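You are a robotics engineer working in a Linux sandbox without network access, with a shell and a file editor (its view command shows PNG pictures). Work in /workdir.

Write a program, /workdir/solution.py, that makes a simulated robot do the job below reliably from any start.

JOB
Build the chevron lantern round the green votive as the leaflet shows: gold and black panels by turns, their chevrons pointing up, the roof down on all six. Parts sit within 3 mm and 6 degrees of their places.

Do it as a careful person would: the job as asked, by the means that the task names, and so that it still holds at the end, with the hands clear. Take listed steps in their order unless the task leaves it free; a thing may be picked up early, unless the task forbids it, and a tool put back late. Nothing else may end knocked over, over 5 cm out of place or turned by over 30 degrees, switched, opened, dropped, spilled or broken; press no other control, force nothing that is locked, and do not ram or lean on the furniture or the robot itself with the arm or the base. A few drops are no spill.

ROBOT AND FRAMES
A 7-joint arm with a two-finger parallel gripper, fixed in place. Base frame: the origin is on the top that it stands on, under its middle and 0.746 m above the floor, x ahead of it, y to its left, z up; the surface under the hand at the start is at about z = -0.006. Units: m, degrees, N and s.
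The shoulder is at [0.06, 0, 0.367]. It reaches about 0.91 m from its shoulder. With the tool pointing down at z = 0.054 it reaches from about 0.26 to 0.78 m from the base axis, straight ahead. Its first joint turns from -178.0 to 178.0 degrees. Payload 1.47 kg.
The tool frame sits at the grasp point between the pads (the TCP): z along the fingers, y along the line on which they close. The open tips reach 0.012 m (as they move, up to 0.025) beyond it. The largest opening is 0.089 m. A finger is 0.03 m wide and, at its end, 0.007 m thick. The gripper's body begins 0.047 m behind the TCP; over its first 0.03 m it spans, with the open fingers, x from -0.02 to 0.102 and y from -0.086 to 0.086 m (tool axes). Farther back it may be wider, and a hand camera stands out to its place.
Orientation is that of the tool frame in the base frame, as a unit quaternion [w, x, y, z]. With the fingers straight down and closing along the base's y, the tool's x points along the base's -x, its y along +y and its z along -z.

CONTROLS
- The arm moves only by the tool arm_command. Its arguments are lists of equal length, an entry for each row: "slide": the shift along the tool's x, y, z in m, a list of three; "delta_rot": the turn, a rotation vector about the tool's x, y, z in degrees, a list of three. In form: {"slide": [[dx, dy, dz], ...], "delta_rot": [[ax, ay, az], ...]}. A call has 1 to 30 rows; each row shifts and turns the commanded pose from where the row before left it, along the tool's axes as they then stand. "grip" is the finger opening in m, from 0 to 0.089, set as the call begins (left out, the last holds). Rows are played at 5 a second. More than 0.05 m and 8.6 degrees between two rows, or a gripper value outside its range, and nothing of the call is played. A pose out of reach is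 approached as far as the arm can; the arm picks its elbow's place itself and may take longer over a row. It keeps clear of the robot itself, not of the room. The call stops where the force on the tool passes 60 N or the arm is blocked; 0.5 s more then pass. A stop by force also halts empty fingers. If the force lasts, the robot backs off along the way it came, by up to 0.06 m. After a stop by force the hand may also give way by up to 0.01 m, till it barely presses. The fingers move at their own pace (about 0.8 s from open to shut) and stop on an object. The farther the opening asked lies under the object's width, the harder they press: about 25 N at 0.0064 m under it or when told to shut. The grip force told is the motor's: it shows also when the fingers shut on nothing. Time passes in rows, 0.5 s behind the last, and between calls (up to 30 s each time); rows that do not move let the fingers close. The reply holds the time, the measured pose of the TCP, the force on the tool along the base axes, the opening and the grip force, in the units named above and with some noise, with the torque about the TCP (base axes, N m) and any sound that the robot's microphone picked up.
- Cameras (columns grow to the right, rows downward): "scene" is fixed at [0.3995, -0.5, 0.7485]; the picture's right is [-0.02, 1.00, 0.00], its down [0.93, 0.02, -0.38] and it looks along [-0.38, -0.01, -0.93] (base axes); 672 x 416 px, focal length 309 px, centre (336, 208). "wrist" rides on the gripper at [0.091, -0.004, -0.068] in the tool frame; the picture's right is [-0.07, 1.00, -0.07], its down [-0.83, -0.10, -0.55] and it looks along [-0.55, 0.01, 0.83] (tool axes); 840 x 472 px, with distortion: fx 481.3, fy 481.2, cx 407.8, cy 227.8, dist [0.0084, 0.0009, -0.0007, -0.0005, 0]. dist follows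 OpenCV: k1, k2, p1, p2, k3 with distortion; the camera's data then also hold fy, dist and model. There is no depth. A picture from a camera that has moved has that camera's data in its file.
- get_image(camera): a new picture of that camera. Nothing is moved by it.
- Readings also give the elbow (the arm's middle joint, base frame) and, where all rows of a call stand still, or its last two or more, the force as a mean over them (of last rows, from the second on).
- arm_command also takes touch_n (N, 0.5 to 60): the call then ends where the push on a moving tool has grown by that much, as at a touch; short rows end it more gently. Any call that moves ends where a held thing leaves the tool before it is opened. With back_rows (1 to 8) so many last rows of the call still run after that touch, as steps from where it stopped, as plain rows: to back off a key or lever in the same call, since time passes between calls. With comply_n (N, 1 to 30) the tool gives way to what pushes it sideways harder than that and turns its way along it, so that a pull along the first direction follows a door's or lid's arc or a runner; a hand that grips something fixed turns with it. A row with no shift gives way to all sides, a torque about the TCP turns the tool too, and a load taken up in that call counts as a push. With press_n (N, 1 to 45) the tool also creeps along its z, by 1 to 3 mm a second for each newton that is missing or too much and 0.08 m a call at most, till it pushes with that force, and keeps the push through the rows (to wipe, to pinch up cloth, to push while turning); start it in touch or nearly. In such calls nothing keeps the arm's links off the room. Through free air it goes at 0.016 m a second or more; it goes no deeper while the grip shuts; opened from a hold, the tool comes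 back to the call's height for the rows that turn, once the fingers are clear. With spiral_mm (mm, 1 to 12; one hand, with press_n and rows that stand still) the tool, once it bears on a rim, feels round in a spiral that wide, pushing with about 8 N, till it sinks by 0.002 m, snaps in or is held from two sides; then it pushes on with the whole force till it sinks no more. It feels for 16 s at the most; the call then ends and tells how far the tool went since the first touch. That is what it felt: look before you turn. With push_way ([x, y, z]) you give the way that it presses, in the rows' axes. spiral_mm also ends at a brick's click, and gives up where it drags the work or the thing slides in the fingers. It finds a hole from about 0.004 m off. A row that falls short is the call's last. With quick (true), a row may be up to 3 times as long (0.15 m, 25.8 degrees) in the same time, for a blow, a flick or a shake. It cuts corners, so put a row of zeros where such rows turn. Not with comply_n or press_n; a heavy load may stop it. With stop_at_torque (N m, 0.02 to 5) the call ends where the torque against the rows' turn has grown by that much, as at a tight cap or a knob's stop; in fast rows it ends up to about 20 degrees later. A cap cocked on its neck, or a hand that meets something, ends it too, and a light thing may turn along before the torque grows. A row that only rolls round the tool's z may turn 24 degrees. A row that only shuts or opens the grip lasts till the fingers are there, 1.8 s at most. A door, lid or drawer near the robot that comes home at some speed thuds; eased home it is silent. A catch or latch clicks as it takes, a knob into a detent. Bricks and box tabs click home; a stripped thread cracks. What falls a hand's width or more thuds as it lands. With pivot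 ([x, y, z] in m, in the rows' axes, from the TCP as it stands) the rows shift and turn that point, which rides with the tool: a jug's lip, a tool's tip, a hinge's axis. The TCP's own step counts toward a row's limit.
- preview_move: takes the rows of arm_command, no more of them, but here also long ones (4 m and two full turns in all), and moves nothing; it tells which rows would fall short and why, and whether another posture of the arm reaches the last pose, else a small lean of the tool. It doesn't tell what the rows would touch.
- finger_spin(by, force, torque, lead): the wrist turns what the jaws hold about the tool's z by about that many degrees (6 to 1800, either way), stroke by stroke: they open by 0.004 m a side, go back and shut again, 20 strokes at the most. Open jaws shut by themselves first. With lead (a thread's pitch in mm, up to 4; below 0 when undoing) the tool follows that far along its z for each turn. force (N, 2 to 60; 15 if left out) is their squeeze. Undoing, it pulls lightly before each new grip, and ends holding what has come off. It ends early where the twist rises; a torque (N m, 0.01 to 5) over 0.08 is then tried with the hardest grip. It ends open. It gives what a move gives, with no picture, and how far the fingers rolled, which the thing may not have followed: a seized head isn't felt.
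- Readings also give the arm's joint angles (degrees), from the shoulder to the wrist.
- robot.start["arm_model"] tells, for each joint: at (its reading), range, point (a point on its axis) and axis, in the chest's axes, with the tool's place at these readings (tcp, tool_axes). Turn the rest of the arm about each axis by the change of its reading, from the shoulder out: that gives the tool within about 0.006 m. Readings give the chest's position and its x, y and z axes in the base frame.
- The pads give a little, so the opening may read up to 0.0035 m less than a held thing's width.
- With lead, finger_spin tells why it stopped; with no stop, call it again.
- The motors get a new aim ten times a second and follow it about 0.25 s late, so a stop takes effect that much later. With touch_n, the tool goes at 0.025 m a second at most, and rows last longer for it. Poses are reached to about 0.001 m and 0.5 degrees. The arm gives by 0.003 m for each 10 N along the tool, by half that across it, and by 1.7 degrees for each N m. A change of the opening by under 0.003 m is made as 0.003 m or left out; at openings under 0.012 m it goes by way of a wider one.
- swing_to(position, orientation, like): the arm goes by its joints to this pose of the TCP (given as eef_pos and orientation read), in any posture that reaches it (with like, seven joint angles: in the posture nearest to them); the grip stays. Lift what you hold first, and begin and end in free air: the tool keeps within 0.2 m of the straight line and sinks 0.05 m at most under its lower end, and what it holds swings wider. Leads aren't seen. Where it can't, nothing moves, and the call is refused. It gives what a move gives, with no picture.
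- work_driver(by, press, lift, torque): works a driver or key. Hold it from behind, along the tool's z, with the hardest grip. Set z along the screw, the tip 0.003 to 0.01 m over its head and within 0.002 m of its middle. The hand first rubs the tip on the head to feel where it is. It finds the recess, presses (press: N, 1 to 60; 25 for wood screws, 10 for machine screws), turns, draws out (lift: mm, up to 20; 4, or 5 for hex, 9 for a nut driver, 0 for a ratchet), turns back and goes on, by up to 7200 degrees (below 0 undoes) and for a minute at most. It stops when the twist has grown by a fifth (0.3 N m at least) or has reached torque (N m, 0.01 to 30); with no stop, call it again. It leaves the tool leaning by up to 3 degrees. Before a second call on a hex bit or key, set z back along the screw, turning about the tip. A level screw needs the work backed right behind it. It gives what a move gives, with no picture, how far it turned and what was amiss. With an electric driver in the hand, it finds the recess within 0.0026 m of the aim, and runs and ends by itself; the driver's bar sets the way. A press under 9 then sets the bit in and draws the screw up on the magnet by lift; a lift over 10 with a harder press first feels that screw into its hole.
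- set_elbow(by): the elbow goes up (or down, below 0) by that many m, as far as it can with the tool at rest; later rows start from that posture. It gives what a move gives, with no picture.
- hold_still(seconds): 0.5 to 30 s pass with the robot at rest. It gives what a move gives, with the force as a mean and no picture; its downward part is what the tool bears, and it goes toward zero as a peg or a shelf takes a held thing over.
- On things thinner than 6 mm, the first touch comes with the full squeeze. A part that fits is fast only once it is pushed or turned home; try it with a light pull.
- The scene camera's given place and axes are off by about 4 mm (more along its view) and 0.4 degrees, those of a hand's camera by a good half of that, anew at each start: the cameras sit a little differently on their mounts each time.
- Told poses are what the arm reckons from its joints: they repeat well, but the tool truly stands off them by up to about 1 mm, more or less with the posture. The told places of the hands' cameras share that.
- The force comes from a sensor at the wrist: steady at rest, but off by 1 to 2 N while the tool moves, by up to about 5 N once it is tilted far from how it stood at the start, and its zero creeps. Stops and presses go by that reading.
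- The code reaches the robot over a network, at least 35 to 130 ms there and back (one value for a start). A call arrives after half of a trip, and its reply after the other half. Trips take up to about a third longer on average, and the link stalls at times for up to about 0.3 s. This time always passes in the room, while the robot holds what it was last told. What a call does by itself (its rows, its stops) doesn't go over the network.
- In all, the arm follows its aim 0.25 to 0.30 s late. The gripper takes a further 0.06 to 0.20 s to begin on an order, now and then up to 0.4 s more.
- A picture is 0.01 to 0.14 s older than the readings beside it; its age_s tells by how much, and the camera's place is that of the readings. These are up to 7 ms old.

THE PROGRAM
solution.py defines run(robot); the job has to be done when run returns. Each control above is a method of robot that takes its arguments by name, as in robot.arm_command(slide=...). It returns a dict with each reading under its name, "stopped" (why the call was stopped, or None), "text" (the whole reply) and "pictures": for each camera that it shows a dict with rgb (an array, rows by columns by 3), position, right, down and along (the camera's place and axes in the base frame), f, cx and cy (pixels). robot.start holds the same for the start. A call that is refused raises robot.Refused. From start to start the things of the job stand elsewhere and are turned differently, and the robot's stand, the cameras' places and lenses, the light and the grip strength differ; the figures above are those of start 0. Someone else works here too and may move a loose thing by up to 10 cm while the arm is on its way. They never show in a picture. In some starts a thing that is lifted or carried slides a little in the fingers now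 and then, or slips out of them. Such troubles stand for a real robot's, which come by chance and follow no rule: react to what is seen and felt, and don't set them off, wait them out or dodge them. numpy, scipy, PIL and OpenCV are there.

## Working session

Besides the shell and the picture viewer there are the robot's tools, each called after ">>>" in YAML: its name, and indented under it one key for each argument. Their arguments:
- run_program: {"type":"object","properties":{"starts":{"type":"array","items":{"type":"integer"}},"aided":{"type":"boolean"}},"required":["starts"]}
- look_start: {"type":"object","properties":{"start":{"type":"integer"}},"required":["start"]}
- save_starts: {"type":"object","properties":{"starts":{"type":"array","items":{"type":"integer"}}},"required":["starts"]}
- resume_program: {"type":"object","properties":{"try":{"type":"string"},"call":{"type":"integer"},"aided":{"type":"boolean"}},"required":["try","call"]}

Start 0 reads:
time: 0.0
eef_pos: [0.0739, -0.3654, 0.2736]
orientation: [0.0, -0.001, 1.0, 0.0]
force: [0.0, 0.0, 0.0]
torque: [0.0, 0.0, 0.0]
finger_gap: 0.0889
grip_force: 0.1
joint angles: [-92.7, -16.2, 4.7, 142.8, 1.7, 53.4, 90.8]
elbow: [0.066, 0.0309, 0.6632]
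chest position: [-0.0, -0.0001, 0.367]
chest axes: [[1.0, 0.0003, 0.0], [-0.0003, 1.0, 0.0], [0.0, 0.0, 1.0]]
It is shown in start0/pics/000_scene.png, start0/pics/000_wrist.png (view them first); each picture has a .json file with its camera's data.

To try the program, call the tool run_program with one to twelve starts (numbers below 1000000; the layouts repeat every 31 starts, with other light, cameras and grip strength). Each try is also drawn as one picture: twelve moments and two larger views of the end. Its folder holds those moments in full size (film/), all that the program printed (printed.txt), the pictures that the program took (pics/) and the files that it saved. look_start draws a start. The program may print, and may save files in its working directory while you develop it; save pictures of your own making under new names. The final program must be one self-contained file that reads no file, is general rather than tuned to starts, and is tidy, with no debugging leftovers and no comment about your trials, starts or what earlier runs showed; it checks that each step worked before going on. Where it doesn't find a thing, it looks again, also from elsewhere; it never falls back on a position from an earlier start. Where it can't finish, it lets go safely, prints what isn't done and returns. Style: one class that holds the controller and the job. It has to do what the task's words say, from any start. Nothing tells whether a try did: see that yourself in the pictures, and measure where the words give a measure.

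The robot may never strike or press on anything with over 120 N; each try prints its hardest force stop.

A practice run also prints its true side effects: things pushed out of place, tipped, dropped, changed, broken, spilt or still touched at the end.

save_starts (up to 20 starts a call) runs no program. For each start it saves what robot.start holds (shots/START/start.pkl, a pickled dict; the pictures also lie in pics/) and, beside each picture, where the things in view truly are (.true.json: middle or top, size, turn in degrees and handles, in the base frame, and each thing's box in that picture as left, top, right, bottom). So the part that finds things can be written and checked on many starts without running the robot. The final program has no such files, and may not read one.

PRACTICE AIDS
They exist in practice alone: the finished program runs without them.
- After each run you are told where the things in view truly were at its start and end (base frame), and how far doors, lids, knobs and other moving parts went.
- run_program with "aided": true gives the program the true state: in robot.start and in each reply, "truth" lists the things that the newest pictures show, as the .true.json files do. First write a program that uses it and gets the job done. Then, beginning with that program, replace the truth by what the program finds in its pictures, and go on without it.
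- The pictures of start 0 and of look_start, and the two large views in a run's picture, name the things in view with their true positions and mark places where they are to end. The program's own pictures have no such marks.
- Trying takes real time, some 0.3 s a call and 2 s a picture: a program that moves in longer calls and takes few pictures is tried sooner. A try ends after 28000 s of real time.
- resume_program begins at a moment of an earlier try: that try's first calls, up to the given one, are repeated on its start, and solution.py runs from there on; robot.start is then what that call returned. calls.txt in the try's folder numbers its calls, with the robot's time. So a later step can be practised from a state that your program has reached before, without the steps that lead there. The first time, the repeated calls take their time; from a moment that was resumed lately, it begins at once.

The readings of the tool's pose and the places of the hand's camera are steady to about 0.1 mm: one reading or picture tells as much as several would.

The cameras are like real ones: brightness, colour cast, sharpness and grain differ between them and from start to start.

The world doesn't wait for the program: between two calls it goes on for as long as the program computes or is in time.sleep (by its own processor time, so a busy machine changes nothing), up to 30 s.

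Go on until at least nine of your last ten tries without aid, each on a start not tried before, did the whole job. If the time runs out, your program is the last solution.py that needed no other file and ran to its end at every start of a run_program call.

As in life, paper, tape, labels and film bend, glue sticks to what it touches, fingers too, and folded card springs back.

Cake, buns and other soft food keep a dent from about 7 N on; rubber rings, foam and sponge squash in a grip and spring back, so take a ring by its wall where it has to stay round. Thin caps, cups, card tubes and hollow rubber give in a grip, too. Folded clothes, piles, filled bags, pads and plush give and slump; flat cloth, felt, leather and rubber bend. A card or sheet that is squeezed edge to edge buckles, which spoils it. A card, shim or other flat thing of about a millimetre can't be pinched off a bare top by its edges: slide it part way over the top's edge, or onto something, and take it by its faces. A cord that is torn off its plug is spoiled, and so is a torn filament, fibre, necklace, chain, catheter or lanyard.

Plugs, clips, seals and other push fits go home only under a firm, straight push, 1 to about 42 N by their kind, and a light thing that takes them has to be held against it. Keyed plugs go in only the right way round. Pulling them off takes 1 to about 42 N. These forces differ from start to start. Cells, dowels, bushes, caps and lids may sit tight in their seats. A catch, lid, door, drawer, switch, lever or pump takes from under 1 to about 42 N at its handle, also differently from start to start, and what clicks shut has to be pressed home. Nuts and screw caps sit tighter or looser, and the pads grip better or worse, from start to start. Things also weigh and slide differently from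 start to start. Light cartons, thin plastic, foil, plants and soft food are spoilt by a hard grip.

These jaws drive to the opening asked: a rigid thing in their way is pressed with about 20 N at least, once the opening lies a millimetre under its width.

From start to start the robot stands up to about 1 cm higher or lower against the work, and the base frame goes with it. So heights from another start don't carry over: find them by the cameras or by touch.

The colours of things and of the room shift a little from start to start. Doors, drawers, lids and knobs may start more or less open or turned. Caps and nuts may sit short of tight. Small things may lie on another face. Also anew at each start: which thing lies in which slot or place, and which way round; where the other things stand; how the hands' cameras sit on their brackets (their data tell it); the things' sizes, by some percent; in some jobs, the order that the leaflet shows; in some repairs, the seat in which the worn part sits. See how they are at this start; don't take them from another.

```bash
cd /workdir && ls -laR . | head -50 && cat start0/pics/*.json; nproc; free -g; python3 -V
```

```text
.:
total 16
drwxr-xr-x  4 agent agent 4096 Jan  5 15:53 .
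drwxr-xr-x 22 root  root  4096 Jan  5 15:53 ..
drwxr-xr-x  2 agent agent 4096 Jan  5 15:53 pics
drwxr-xr-x  3 agent agent 4096 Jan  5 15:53 start0

./pics:
total 8
drwxr-xr-x 2 agent agent 4096 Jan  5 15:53 .
drwxr-xr-x 4 agent agent 4096 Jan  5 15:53 ..

./start0:
total 12
drwxr-xr-x 3 agent agent 4096 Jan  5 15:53 .
drwxr-xr-x 4 agent agent 4096 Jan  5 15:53 ..
drwxr-xr-x 2 agent agent 4096 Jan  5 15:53 pics

./start0/pics:
total 892
drwxr-xr-x 2 agent agent   4096 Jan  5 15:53 .
drwxr-xr-x 3 agent agent   4096 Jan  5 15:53 ..
-rw-r--r-- 1 agent agent    196 Jan  1  1970 000_scene.json
-rw-r--r-- 1 agent agent 400699 Jan  1  1970 000_scene.png
-rw-r--r-- 1 agent agent    277 Jan  1  1970 000_wrist.json
-rw-r--r-- 1 agent agent 495015 Jan  1  1970 000_wrist.png
{"position": [0.3995, -0.5, 0.7485], "right": [-0.0217, 0.9998, 0.0], "down": [0.9263, 0.0202, -0.3762], "along": [-0.3762, -0.0082, -0.9265], "f": 308.7, "cx": 336.0, "cy": 208.0, "age_s": 0.033}{"position": [-0.017, -0.3697, 0.3419], "right": [0.0724, 0.9952, 0.0654], "down": [0.8309, -0.0964, 0.548], "along": [0.5516, 0.0147, -0.8339], "f": 481.3, "cx": 407.8, "cy": 227.8, "fy": 481.2, "dist": [0.0084, 0.0009, -0.0007, -0.0005, 0], "model": "radial", "age_s": 0.042}2
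               total        used        free      shared  buff/cache   available
Mem:               3           0           3           0           0           3
Swap:              0           0           0
Python 3.13.15
```

View /workdir/start0/pics/000_scene.png

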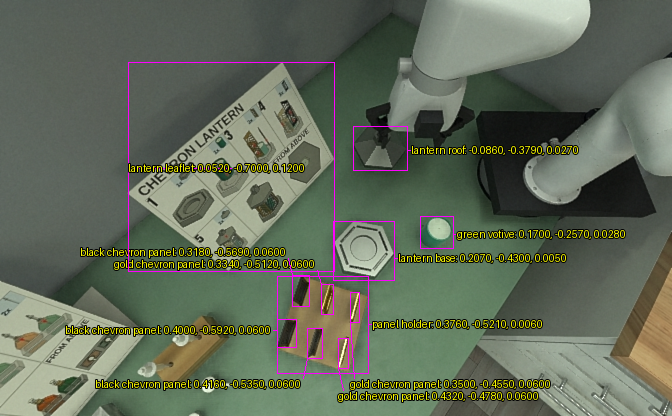

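View /workdir/start0/pics/000_wrist.png

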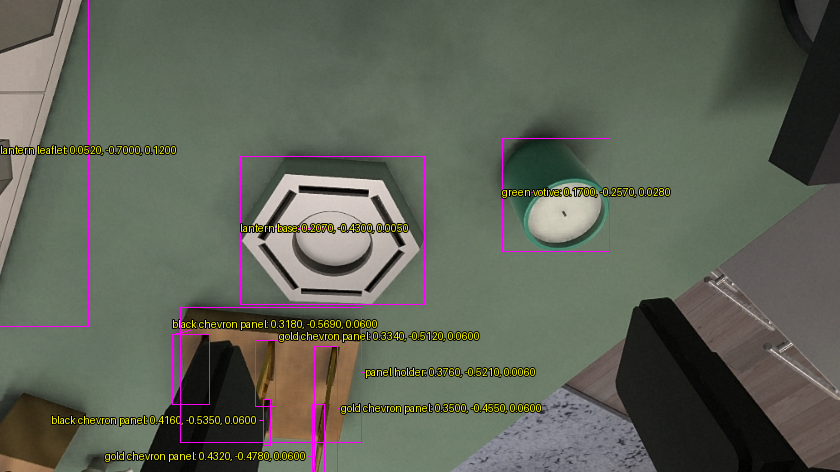

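>>> save_starts:
  starts: [0,1,2,3,4,5,6,7,8,9,10,11,12,13,14,15]

```text
shots/0: start.pkl, pics/000_scene.true.json, pics/000_wrist.true.json
shots/1: start.pkl, pics/000_scene.true.json, pics/000_wrist.true.json
shots/2: start.pkl, pics/000_scene.true.json, pics/000_wrist.true.json
shots/3: start.pkl, pics/000_scene.true.json, pics/000_wrist.true.json
shots/4: start.pkl, pics/000_scene.true.json, pics/000_wrist.true.json
shots/5: start.pkl, pics/000_scene.true.json, pics/000_wrist.true.json
shots/6: start.pkl, pics/000_scene.true.json, pics/000_wrist.true.json
shots/7: start.pkl, pics/000_scene.true.json, pics/000_wrist.true.json
shots/8: start.pkl, pics/000_scene.true.json, pics/000_wrist.true.json
shots/9: start.pkl, pics/000_scene.true.json, pics/000_wrist.true.json
shots/10: start.pkl, pics/000_scene.true.json, pics/000_wrist.true.json
shots/11: start.pkl, pics/000_scene.true.json, pics/000_wrist.true.json
shots/12: start.pkl, pics/000_scene.true.json, pics/000_wrist.true.json
shots/13: start.pkl, pics/000_scene.true.json, pics/000_wrist.true.json
shots/14: start.pkl, pics/000_scene.true.json, pics/000_wrist.true.json
shots/15: start.pkl, pics/000_scene.true.json, pics/000_wrist.true.json
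```

>>> look_start:
  start: 1

```text
time: 0.0
eef_pos: [0.2769, -0.3686, 0.2998]
orientation: [0.0, -0.001, 1.0, 0.0]
force: [0.0, 0.0, 0.0]
torque: [0.0, 0.0, 0.0]
finger_gap: 0.0887
grip_force: 0.0
joint angles: [-62.4, -6.2, 2.8, 128.4, 0.4, 57.8, 120.1]
elbow: [0.072, -0.0169, 0.6641]
chest position: [0.0, 0.0, 0.3671]
chest axes: [[1.0, 0.0003, 0.0], [-0.0003, 1.0, 0.0], [0.0, 0.0, 1.0]]
pictures: runs/002_start1/pics/000_scene.png, runs/002_start1/pics/000_wrist.png
```

```bash
cd /workdir && ls shots/0 shots/0/pics; cat shots/0/pics/000_scene.true.json; echo; cat shots/0/pics/000_wrist.true.json; python3 -c "
import pickle
s=pickle.load(open('shots/0/start.pkl','rb'))
for k,v in s.items():
    if k!='pictures': print(k,v)
print({k:{kk:(vv if kk!='rgb' else vv.shape) for kk,vv in v.items()} for k,v in s['pictures'].items()})
"; pip list 2>/dev/null
```

```text
shots/0:
pics
start.pkl

shots/0/pics:
000_scene.json
000_scene.png
000_scene.true.json
000_wrist.json
000_wrist.png
000_wrist.true.json
{"time_s": 0.0, "things": [{"name": "green votive", "centre": [0.17, -0.257, 0.028], "size": [0.06, 0.06, 0.069], "yaw": 17.0, "tilt": 0, "foot_top_z": [-0.006, 0.063], "box": [420, 216, 453, 248]}, {"name": "gold chevron panel", "centre": [0.35, -0.455, 0.06], "size": [0.052, 0.003, 0.118], "yaw": 164.0, "tilt": 2, "foot_top_z": [0.001, 0.119], "box": [350, 292, 359, 322]}, {"name": "black chevron panel", "centre": [0.416, -0.535, 0.06], "size": [0.052, 0.003, 0.118], "yaw": 164.0, "tilt": 2, "foot_top_z": [0.001, 0.119], "box": [307, 328, 322, 358]}, {"name": "gold chevron panel", "centre": [0.334, -0.512, 0.06], "size": [0.052, 0.003, 0.118], "yaw": 164.0, "tilt": 2, "foot_top_z": [0.001, 0.119], "box": [321, 284, 333, 314]}, {"name": "black chevron panel", "centre":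 [0.4, -0.592, 0.06], "size": [0.052, 0.003, 0.118], "yaw": 164.0, "tilt": 2, "foot_top_z": [0.001, 0.119], "box": [277, 319, 296, 347]}, {"name": "gold chevron panel", "centre": [0.432, -0.478, 0.06], "size": [0.052, 0.003, 0.118], "yaw": 164.0, "tilt": 2, "foot_top_z": [0.001, 0.119], "box": [338, 338, 348, 368]}, {"name": "black chevron panel", "centre": [0.318, -0.569, 0.06], "size": [0.052, 0.003, 0.118], "yaw": 164.0, "tilt": 2, "foot_top_z": [0.001, 0.119], "box": [292, 275, 309, 306]}, {"name": "lantern roof", "centre": [-0.086, -0.379, 0.027], "size": [0.149, 0.129, 0.067], "yaw": 25.0, "tilt": 0, "foot_top_z": [-0.006, 0.061], "box": [353, 126, 407, 170]}, {"name": "lantern base", "centre": [0.207, -0.43, 0.005], "size": [0.154, 0.133, 0.023], "yaw": 140.0, "tilt": 0, "foot_top_z": [-0.006, 0.017], "box": [333, 221, 394, 280]}, {"name": "lantern leaflet", "centre": [0.052, -0.7, 0.12], "size": [0.399, 0.183, 0.252], "yaw": 142.0, "tilt": 0, "foot_top_z": [-0.006, 0.246], "box": [128, 62, 334, 271]}, {"name": "panel holder", "centre": [0.376, -0.521, 0.006], "size": [0.161, 0.161, 0.024], "yaw": 164.0, "tilt": 0, "foot_top_z": [-0.006, 0.018], "box": [277, 276, 368, 373]}]}
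{"time_s": 0.0, "things": [{"name": "green votive", "centre": [0.17, -0.257, 0.028], "size": [0.06, 0.06, 0.069], "yaw": 17.0, "tilt": 0, "foot_top_z": [-0.006, 0.063], "box": [502, 138, 609, 251]}, {"name": "gold chevron panel", "centre": [0.35, -0.455, 0.06], "size": [0.052, 0.003, 0.118], "yaw": 164.0, "tilt": 2, "foot_top_z": [0.001, 0.119], "box": [314, 346, 337, 473]}, {"name": "black chevron panel", "centre": [0.416, -0.535, 0.06], "size": [0.052, 0.003, 0.118], "yaw": 164.0, "tilt": 2, "foot_top_z": [0.001, 0.119], "box": [263, 399, 270, 445]}, {"name": "gold chevron panel", "centre": [0.334, -0.512, 0.06], "size": [0.052, 0.003, 0.118], "yaw": 164.0, "tilt": 2, "foot_top_z": [0.001, 0.119], "box": [255, 340, 275, 406]}, {"name": "black chevron panel", "centre": [0.4, -0.592, 0.06], "size": [0.052, 0.003, 0.118], "yaw": 164.0, "tilt": 2, "foot_top_z": [0.001, 0.119]}, {"name": "gold chevron panel", "centre": [0.432, -0.478, 0.06], "size": [0.052, 0.003, 0.118], "yaw": 164.0, "tilt": 2, "foot_top_z": [0.001, 0.119], "box": [312, 404, 324, 473]}, {"name": "black chevron panel", "centre": [0.318, -0.569, 0.06], "size": [0.052, 0.003, 0.118], "yaw": 164.0, "tilt": 2, "foot_top_z": [0.001, 0.119], "box": [172, 334, 209, 404]}, {"name": "lantern roof", "centre": [-0.086, -0.379, 0.027], "size": [0.149, 0.129, 0.067], "yaw": 25.0, "tilt": 0, "foot_top_z": [-0.006, 0.061]}, {"name": "lantern base", "centre": [0.207, -0.43, 0.005], "size": [0.154, 0.133, 0.023], "yaw": 140.0, "tilt": 0, "foot_top_z": [-0.006, 0.017], "box": [240, 156, 424, 304]}, {"name": "lantern leaflet", "centre": [0.052, -0.7, 0.12], "size": [0.399, 0.183, 0.252], "yaw": 142.0, "tilt": 0, "foot_top_z": [-0.006, 0.246], "box": [-31, -20, 88, 326]}, {"name": "panel holder", "centre": [0.376, -0.521, 0.006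], "size": [0.161, 0.161, 0.024], "yaw": 164.0, "tilt": 0, "foot_top_z": [-0.006, 0.018], "box": [180, 307, 361, 442]}]}stopped None
text time: 0.0
eef_pos: [0.0739, -0.3654, 0.2736]
orientation: [0.0, -0.001, 1.0, 0.0]
force: [0.0, 0.0, 0.0]
torque: [0.0, 0.0, 0.0]
finger_gap: 0.0889
grip_force: 0.1
joint angles: [-92.7, -16.2, 4.7, 142.8, 1.7, 53.4, 90.8]
elbow: [0.066, 0.0309, 0.6632]
chest position: [-0.0, -0.0001, 0.367]
chest axes: [[1.0, 0.0003, 0.0], [-0.0003, 1.0, 0.0], [0.0, 0.0, 1.0]]
time 0.0
eef_pos [0.0739, -0.3654, 0.2736]
orientation [0.0, -0.001, 1.0, 0.0]
force [0.0, 0.0, 0.0]
torque [0.0, 0.0, 0.0]
finger_gap 0.0889
grip_force 0.1
joint angles [-92.7, -16.2, 4.7, 142.8, 1.7, 53.4, 90.8]
elbow [0.066, 0.0309, 0.6632]
chest position [-0.0, -0.0001, 0.367]
chest axes [[1.0, 0.0003, 0.0], [-0.0003, 1.0, 0.0], [0.0, 0.0, 1.0]]
arm_model {'at': [-92.71, -16.22, 4.72, 142.83, 1.66, 53.35, 90.8], 'range': [[-175.0, 175.0], [-116.0, 118.0], [-175.0, 175.0], [-3.0, 181.0], [-175.0, 175.0], [-95.0, 178.0], [-175.0, 175.0]], 'point': [[0.06, 0.0, 0.0], [0.06, 0.0, 0.0], [0.0639, 0.0817, 0.2814], [0.0658, 0.0313, 0.296], [0.0728, -0.2896, 0.1537], [0.0728, -0.2896, 0.1537], [0.0739, -0.3656, 0.0567]], 'axis': [[0.0, 0.0, 1.0], [0.9989, -0.0472, 0.0], [0.0132, 0.279, 0.9602], [0.9992, 0.0318, -0.023], [0.0118, -0.8022, -0.597], [0.9999, 0.0145, 0.0003], [0.0003, 0.0001, -1.0]], 'slides': [False, False, False, False, False, False, False], 'tcp': [0.0739, -0.3656, -0.0931], 'tool_axes': [[-1.0, -0.0006, -0.0003], [-0.0006, 1.0, 0.0001], [0.0003, 0.0001, -1.0]]}
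{'scene': {'position': array([ 0.3995, -0.5   ,  0.7485]), 'right': array([-0.0217,  0.9998,  0.    ]), 'down': array([ 0.9263,  0.0202, -0.3762]), 'along': array([-0.3762, -0.0082, -0.9265]), 'f': 308.7, 'cx': 336.0, 'cy': 208.0, 'age_s': 0.033, 'rgb': (416, 672, 3)}, 'wrist': {'position': array([-0.017 , -0.3697,  0.3419]), 'right': array([0.0724, 0.9952, 0.0654]), 'down': array([ 0.8309, -0.0964,  0.548 ]), 'along': array([ 0.5516,  0.0147, -0.8339]), 'f': 481.3, 'cx': 407.8, 'cy': 227.8, 'fy': 481.2, 'dist': array([ 0.0084,  0.0009, -0.0007, -0.0005,  0.    ]), 'model': 'radial', 'age_s': 0.042, 'rgb': (472, 840, 3)}}
```

View /workdir/runs/002_start1/pics/000_scene.png

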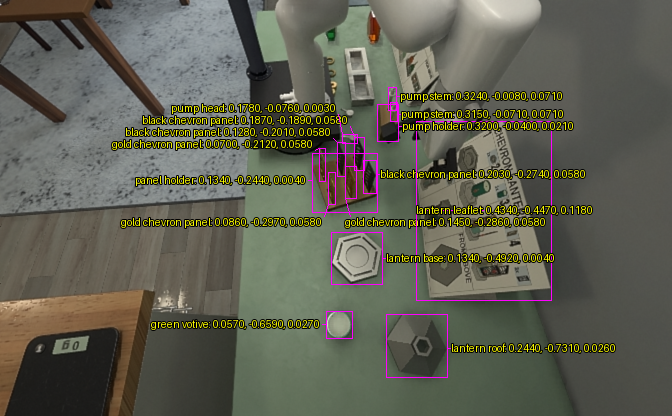

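View /workdir/runs/002_start1/pics/000_wrist.png

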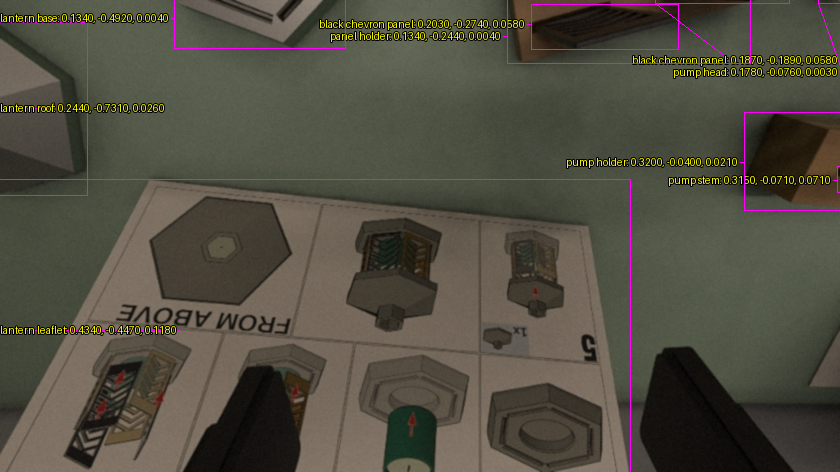

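>>> save_starts:
  starts: [16,17,18,19,20,21,22,23,24,25,26,27,28,29,30]

```text
shots/16: start.pkl, pics/000_scene.true.json, pics/000_wrist.true.json
shots/17: start.pkl, pics/000_scene.true.json, pics/000_wrist.true.json
shots/18: start.pkl, pics/000_scene.true.json, pics/000_wrist.true.json
shots/19: start.pkl, pics/000_scene.true.json, pics/000_wrist.true.json
shots/20: start.pkl, pics/000_scene.true.json, pics/000_wrist.true.json
shots/21: start.pkl, pics/000_scene.true.json, pics/000_wrist.true.json
shots/22: start.pkl, pics/000_scene.true.json, pics/000_wrist.true.json
shots/23: start.pkl, pics/000_scene.true.json, pics/000_wrist.true.json
shots/24: start.pkl, pics/000_scene.true.json, pics/000_wrist.true.json
shots/25: start.pkl, pics/000_scene.true.json, pics/000_wrist.true.json
shots/26: start.pkl, pics/000_scene.true.json, pics/000_wrist.true.json
shots/27: start.pkl, pics/000_scene.true.json, pics/000_wrist.true.json
shots/28: start.pkl, pics/000_scene.true.json, pics/000_wrist.true.json
shots/29: start.pkl, pics/000_scene.true.json, pics/000_wrist.true.json
shots/30: start.pkl, pics/000_scene.true.json, pics/000_wrist.true.json
```

```bash
cd /workdir && mkdir -p tmp && cat > mont.py <<'E'
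import cv2, numpy as np, sys
def mont(files, cols, out, scale=1.0, labels=None):
    ims=[cv2.imread(f) if isinstance(f,str) else f for f in files]
    ims=[cv2.resize(i,None,fx=scale,fy=scale,interpolation=cv2.INTER_AREA if scale<1 else cv2.INTER_CUBIC) for i in ims]
    h=max(i.shape[0] for i in ims); w=max(i.shape[1] for i in ims)
    rows=(len(ims)+cols-1)//cols
    M=np.zeros((rows*h,cols*w,3),np.uint8)
    for k,i in enumerate(ims):
        i=i.copy()
        if labels: cv2.putText(i,str(labels[k]),(5,22),0,0.8,(0,255,255),2)
        M[k//cols*h:k//cols*h+i.shape[0],k%cols*w:k%cols*w+i.shape[1]]=i
    cv2.imwrite(out,M)
E
python3 -c "
from mont import *
for j,r in enumerate([range(0,12),range(12,24),range(24,31)]):
    mont([f'shots/{i}/pics/000_scene.png' for i in r],3,f'tmp/sc{j}.png',0.95,list(r))
import json,pickle
for i in range(31):
    t=json.load(open(f'shots/{i}/pics/000_scene.true.json'))['things']
    s=pickle.load(open(f'shots/{i}/start.pkl','rb'))
    print(i,'eef',s['eef_pos'],'cam',s['pictures']['scene']['position'],s['pictures']['scene']['f'], s['orientation'])
    for n in ['green votive','lantern roof','lantern base','lantern leaflet','panel holder']:
        for x in t:
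            if x['name']==n: print('   ',n[-7:],x['centre'],x['size'],x['yaw'], 'r=%.2f'%np.hypot(*x['centre'][:2]))
" | head -80
```

```text
0 eef [0.0739, -0.3654, 0.2736] cam [ 0.3995 -0.5     0.7485] 308.7 [0.0, -0.001, 1.0, 0.0]
     votive [0.17, -0.257, 0.028] [0.06, 0.06, 0.069] 17.0 r=0.31
    rn roof [-0.086, -0.379, 0.027] [0.149, 0.129, 0.067] 25.0 r=0.39
    rn base [0.207, -0.43, 0.005] [0.154, 0.133, 0.023] 140.0 r=0.48
    leaflet [0.052, -0.7, 0.12] [0.399, 0.183, 0.252] 142.0 r=0.70
     holder [0.376, -0.521, 0.006] [0.161, 0.161, 0.024] 164.0 r=0.64
1 eef [0.2769, -0.3686, 0.2998] cam [ 0.0501 -0.6495  0.7473] 262.7 [0.0, -0.001, 1.0, 0.0]
     votive [0.057, -0.659, 0.027] [0.061, 0.061, 0.069] 50.0 r=0.66
    rn roof [0.244, -0.731, 0.026] [0.15, 0.13, 0.067] -16.0 r=0.77
    rn base [0.134, -0.492, 0.004] [0.155, 0.134, 0.023] -113.0 r=0.51
    leaflet [0.434, -0.447, 0.118] [0.396, 0.182, 0.25] -100.0 r=0.62
     holder [0.134, -0.244, 0.004] [0.162, 0.162, 0.024] -79.0 r=0.28
2 eef [0.3998, 0.0271, 0.3391] cam [ 0.2209 -0.4996  0.7492] 308.2 [0.001, 0.0, 1.0, -0.001]
     votive [0.689, -0.033, 0.031] [0.056, 0.056, 0.064] 29.0 r=0.69
    rn roof [0.838, 0.11, 0.03] [0.138, 0.12, 0.062] 158.0 r=0.85
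    rn base [0.671, 0.09, 0.01] [0.143, 0.124, 0.021] 18.0 r=0.68
     holder [0.399, 0.224, 0.01] [0.15, 0.15, 0.022] -8.0 r=0.46
3 eef [0.344, 0.3627, 0.3022] cam [0.0504 0.4994 0.5839] 287.2 [0.0, 0.001, 1.0, 0.0]
     votive [0.573, 0.164, 0.025] [0.057, 0.057, 0.065] 25.0 r=0.60
    rn roof [0.711, 0.389, 0.024] [0.142, 0.123, 0.063] 76.0 r=0.81
    rn base [0.526, 0.35, 0.003] [0.146, 0.127, 0.021] -22.0 r=0.63
    leaflet [0.438, 0.577, 0.134] [0.449, 0.206, 0.284] 8.0 r=0.72
     holder [0.262, 0.284, 0.004] [0.153, 0.153, 0.022] 17.0 r=0.39
4 eef [0.4704, -0.0335, 0.3403] cam [ 0.4    -0.4994  0.7428] 301.3 [0.0, 0.0, 1.0, 0.0]
     votive [0.399, -0.492, 0.024] [0.058, 0.058, 0.066] -161.0 r=0.63
    rn roof [0.738, -0.486, 0.023] [0.143, 0.124, 0.064] 128.0 r=0.88
     holder [0.526, -0.188, 0.002] [0.155, 0.155, 0.023] -87.0 r=0.56
5 eef [0.1597, 0.4364, 0.2419] cam [0.3998 0.65   0.5921] 236.3 [0.0, 0.0, 1.0, 0.0]
     votive [0.541, 0.497, 0.032] [0.06, 0.06, 0.069] 108.0 r=0.73
    rn roof [0.517, 0.696, 0.031] [0.148, 0.129, 0.066] 178.0 r=0.87
    rn base [0.391, 0.583, 0.009] [0.153, 0.133, 0.022] 68.0 r=0.70
    leaflet [0.109, 0.78, 0.13] [0.419, 0.192, 0.265] 36.0 r=0.79
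     holder [0.242, 0.408, 0.01] [0.161, 0.161, 0.024] 24.0 r=0.47
6 eef [0.5321, 0.0475, 0.2583] cam [0.2198 0.4992 0.7482] 304.9 [0.001, 0.0, 1.0, 0.0]
     votive [0.784, 0.021, 0.031] [0.055, 0.055, 0.063] 116.0 r=0.78
    rn roof [0.871, 0.176, 0.03] [0.137, 0.118, 0.061] -72.0 r=0.89
    rn base [0.582, 0.082, 0.009] [0.141, 0.122, 0.021] 16.0 r=0.59
    leaflet [0.548, 0.391, 0.124] [0.395, 0.181, 0.249] -12.0 r=0.67
     holder [0.451, 0.199, 0.01] [0.148, 0.148, 0.022] -24.0 r=0.49
7 eef [0.53, -0.0665, 0.2351] cam [0.2201 0.4996 0.7465] 245.3 [0.0, -0.001, 1.0, -0.001]
     votive [0.523, 0.045, 0.026] [0.06, 0.06, 0.069] -51.0 r=0.52
    rn roof [0.693, 0.369, 0.025] [0.149, 0.129, 0.067] -2.0 r=0.79
    rn base [0.422, 0.207, 0.003] [0.154, 0.133, 0.023] -4.0 r=0.47
8 eef [0.4627, 0.0005, 0.2901] cam [ 0.0498 -0.6489  0.5844] 225.1 [0.0, 0.0, 1.0, 0.0]
     votive [0.664, -0.062, 0.027] [0.053, 0.053, 0.061] -147.0 r=0.67
    rn roof [0.751, 0.078, 0.026] [0.132, 0.115, 0.059] -44.0 r=0.76
    rn base [0.517, 0.016, 0.007] [0.137, 0.118, 0.02] -43.0 r=0.52
    leaflet [0.504, 0.363, 0.126] [0.41, 0.188, 0.259] -15.0 r=0.62
     holder [0.284, 0.054, 0.007] [0.143, 0.143, 0.021] -27.0 r=0.29
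9 eef [0.3106, -0.2007, 0.2812] cam [0.0508 0.6492 0.5797] 302.8 [0.0, 0.0, 1.0, -0.001]
     votive [0.449, -0.255, 0.022] [0.054, 0.054, 0.062] -138.0 r=0.52
    rn roof [0.724, -0.119, 0.021] [0.134, 0.116, 0.06] -96.0 r=0.73
    rn base [0.506, -0.103, 0.001] [0.139, 0.12, 0.02] -36.0 r=0.52
     holder [0.305, -0.026, 0.002] [0.145, 0.145, 0.021] -49.0 r=0.31
10 eef [0.2978, 0.3811, 0.3463] cam [0.3997 0.4996 0.5909] 261.6 [0.0, 0.0, 1.0, 0.0]
     votive [0.693, 0.047, 0.032] [0.059, 0.059, 0.067] -165.0 r=0.69
    rn roof [0.772, 0.344, 0.03] [0.146, 0.126, 0.065] 7.0 r=0.85
    rn base [0.533, 0.299, 0.009] [0.151, 0.13, 0.022] -36.0 r=0.61
    leaflet [0.52, 0.548, 0.139] [0.448, 0.205, 0.283] -1.0 r=0.76
     holder [0.32, 0.247, 0.009] [0.158, 0.158, 0.023] 0.0 r=0.40
11 eef [0.4511, -0.1048, 0.2856] cam [0.221  0.4999 0.7446] 223.1 [0.0, 0.0, 1.0, 0.0]
     votive [0.65, 0.112, 0.028] [0.053, 0.053, 0.06] 123.0 r=0.66
    rn roof [0.677, 0.314, 0.027] [0.13, 0.113, 0.058] 1.0 r=0.75
    rn base [0.522, 0.17, 0.008] [0.134, 0.116, 0.02] 27.0 r=0.55
12 eef [0.3138, -0.3842, 0.2391] cam [0.2207 0.4993 0.5904] 288.3 [0.0, -0.001, 1.0, 0.0]
     votive [0.635, -0.336, 0.031] [0.059, 0.059, 0.067] -72.0 r=0.72
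    rn roof [0.85, -0.242, 0.03] [0.146, 0.126, 0.065] -49.0 r=0.88
13 eef [0.2654, 0.2873, 0.2874] cam [0.2205 0.4999 0.5827] 309.8 [0.0, -0.001, 1.0, 0.0]
     votive [0.646, 0.254, 0.027] [0.052, 0.052, 0.06] -63.0 r=0.69
    rn roof [0.79, 0.381, 0.026] [0.129, 0.112, 0.058] 130.0 r=0.88
    rn base [0.507, 0.41, 0.007] [0.134, 0.116, 0.02] 48.0 r=0.65
     holder [0.314, 0.402, 0.007] [0.14, 0.14, 0.021] 33.0 r=0.51
14 eef [0.0859, 0.5213, 0.2523] cam [0.22   0.5003 0.7492] 310.7 [0.0, 0.0, 1.0, 0.0]
     votive [0.653, 0.224, 0.03] [0.058, 0.058, 0.066] 12.0 r=0.69
    rn roof [0.655, 0.392, 0.029] [0.143, 0.124, 0.064] 35.0 r=0.76
    leaflet [0.418, 0.6, 0.125] [0.405, 0.186, 0.256] 11.0 r=0.73
     holder [0.271, 0.366, 0.009] [0.155, 0.155, 0.023] 4.0 r=0.46
15 eef [0.4168, 0.102, 0.3208] cam [0.2203 0.4997 0.7453] 302.4 [0.0, 0.0, 1.0, 0.0]
     votive [0.379, 0.294, 0.026] [0.058, 0.058, 0.067] 136.0 r=0.48
    rn roof [0.228, 0.139, 0.025] [0.144, 0.125, 0.065] 168.0 r=0.27Exception ignored on flushing sys.stdout:
BrokenPipeError: [Errno 32] Broken pipe
```

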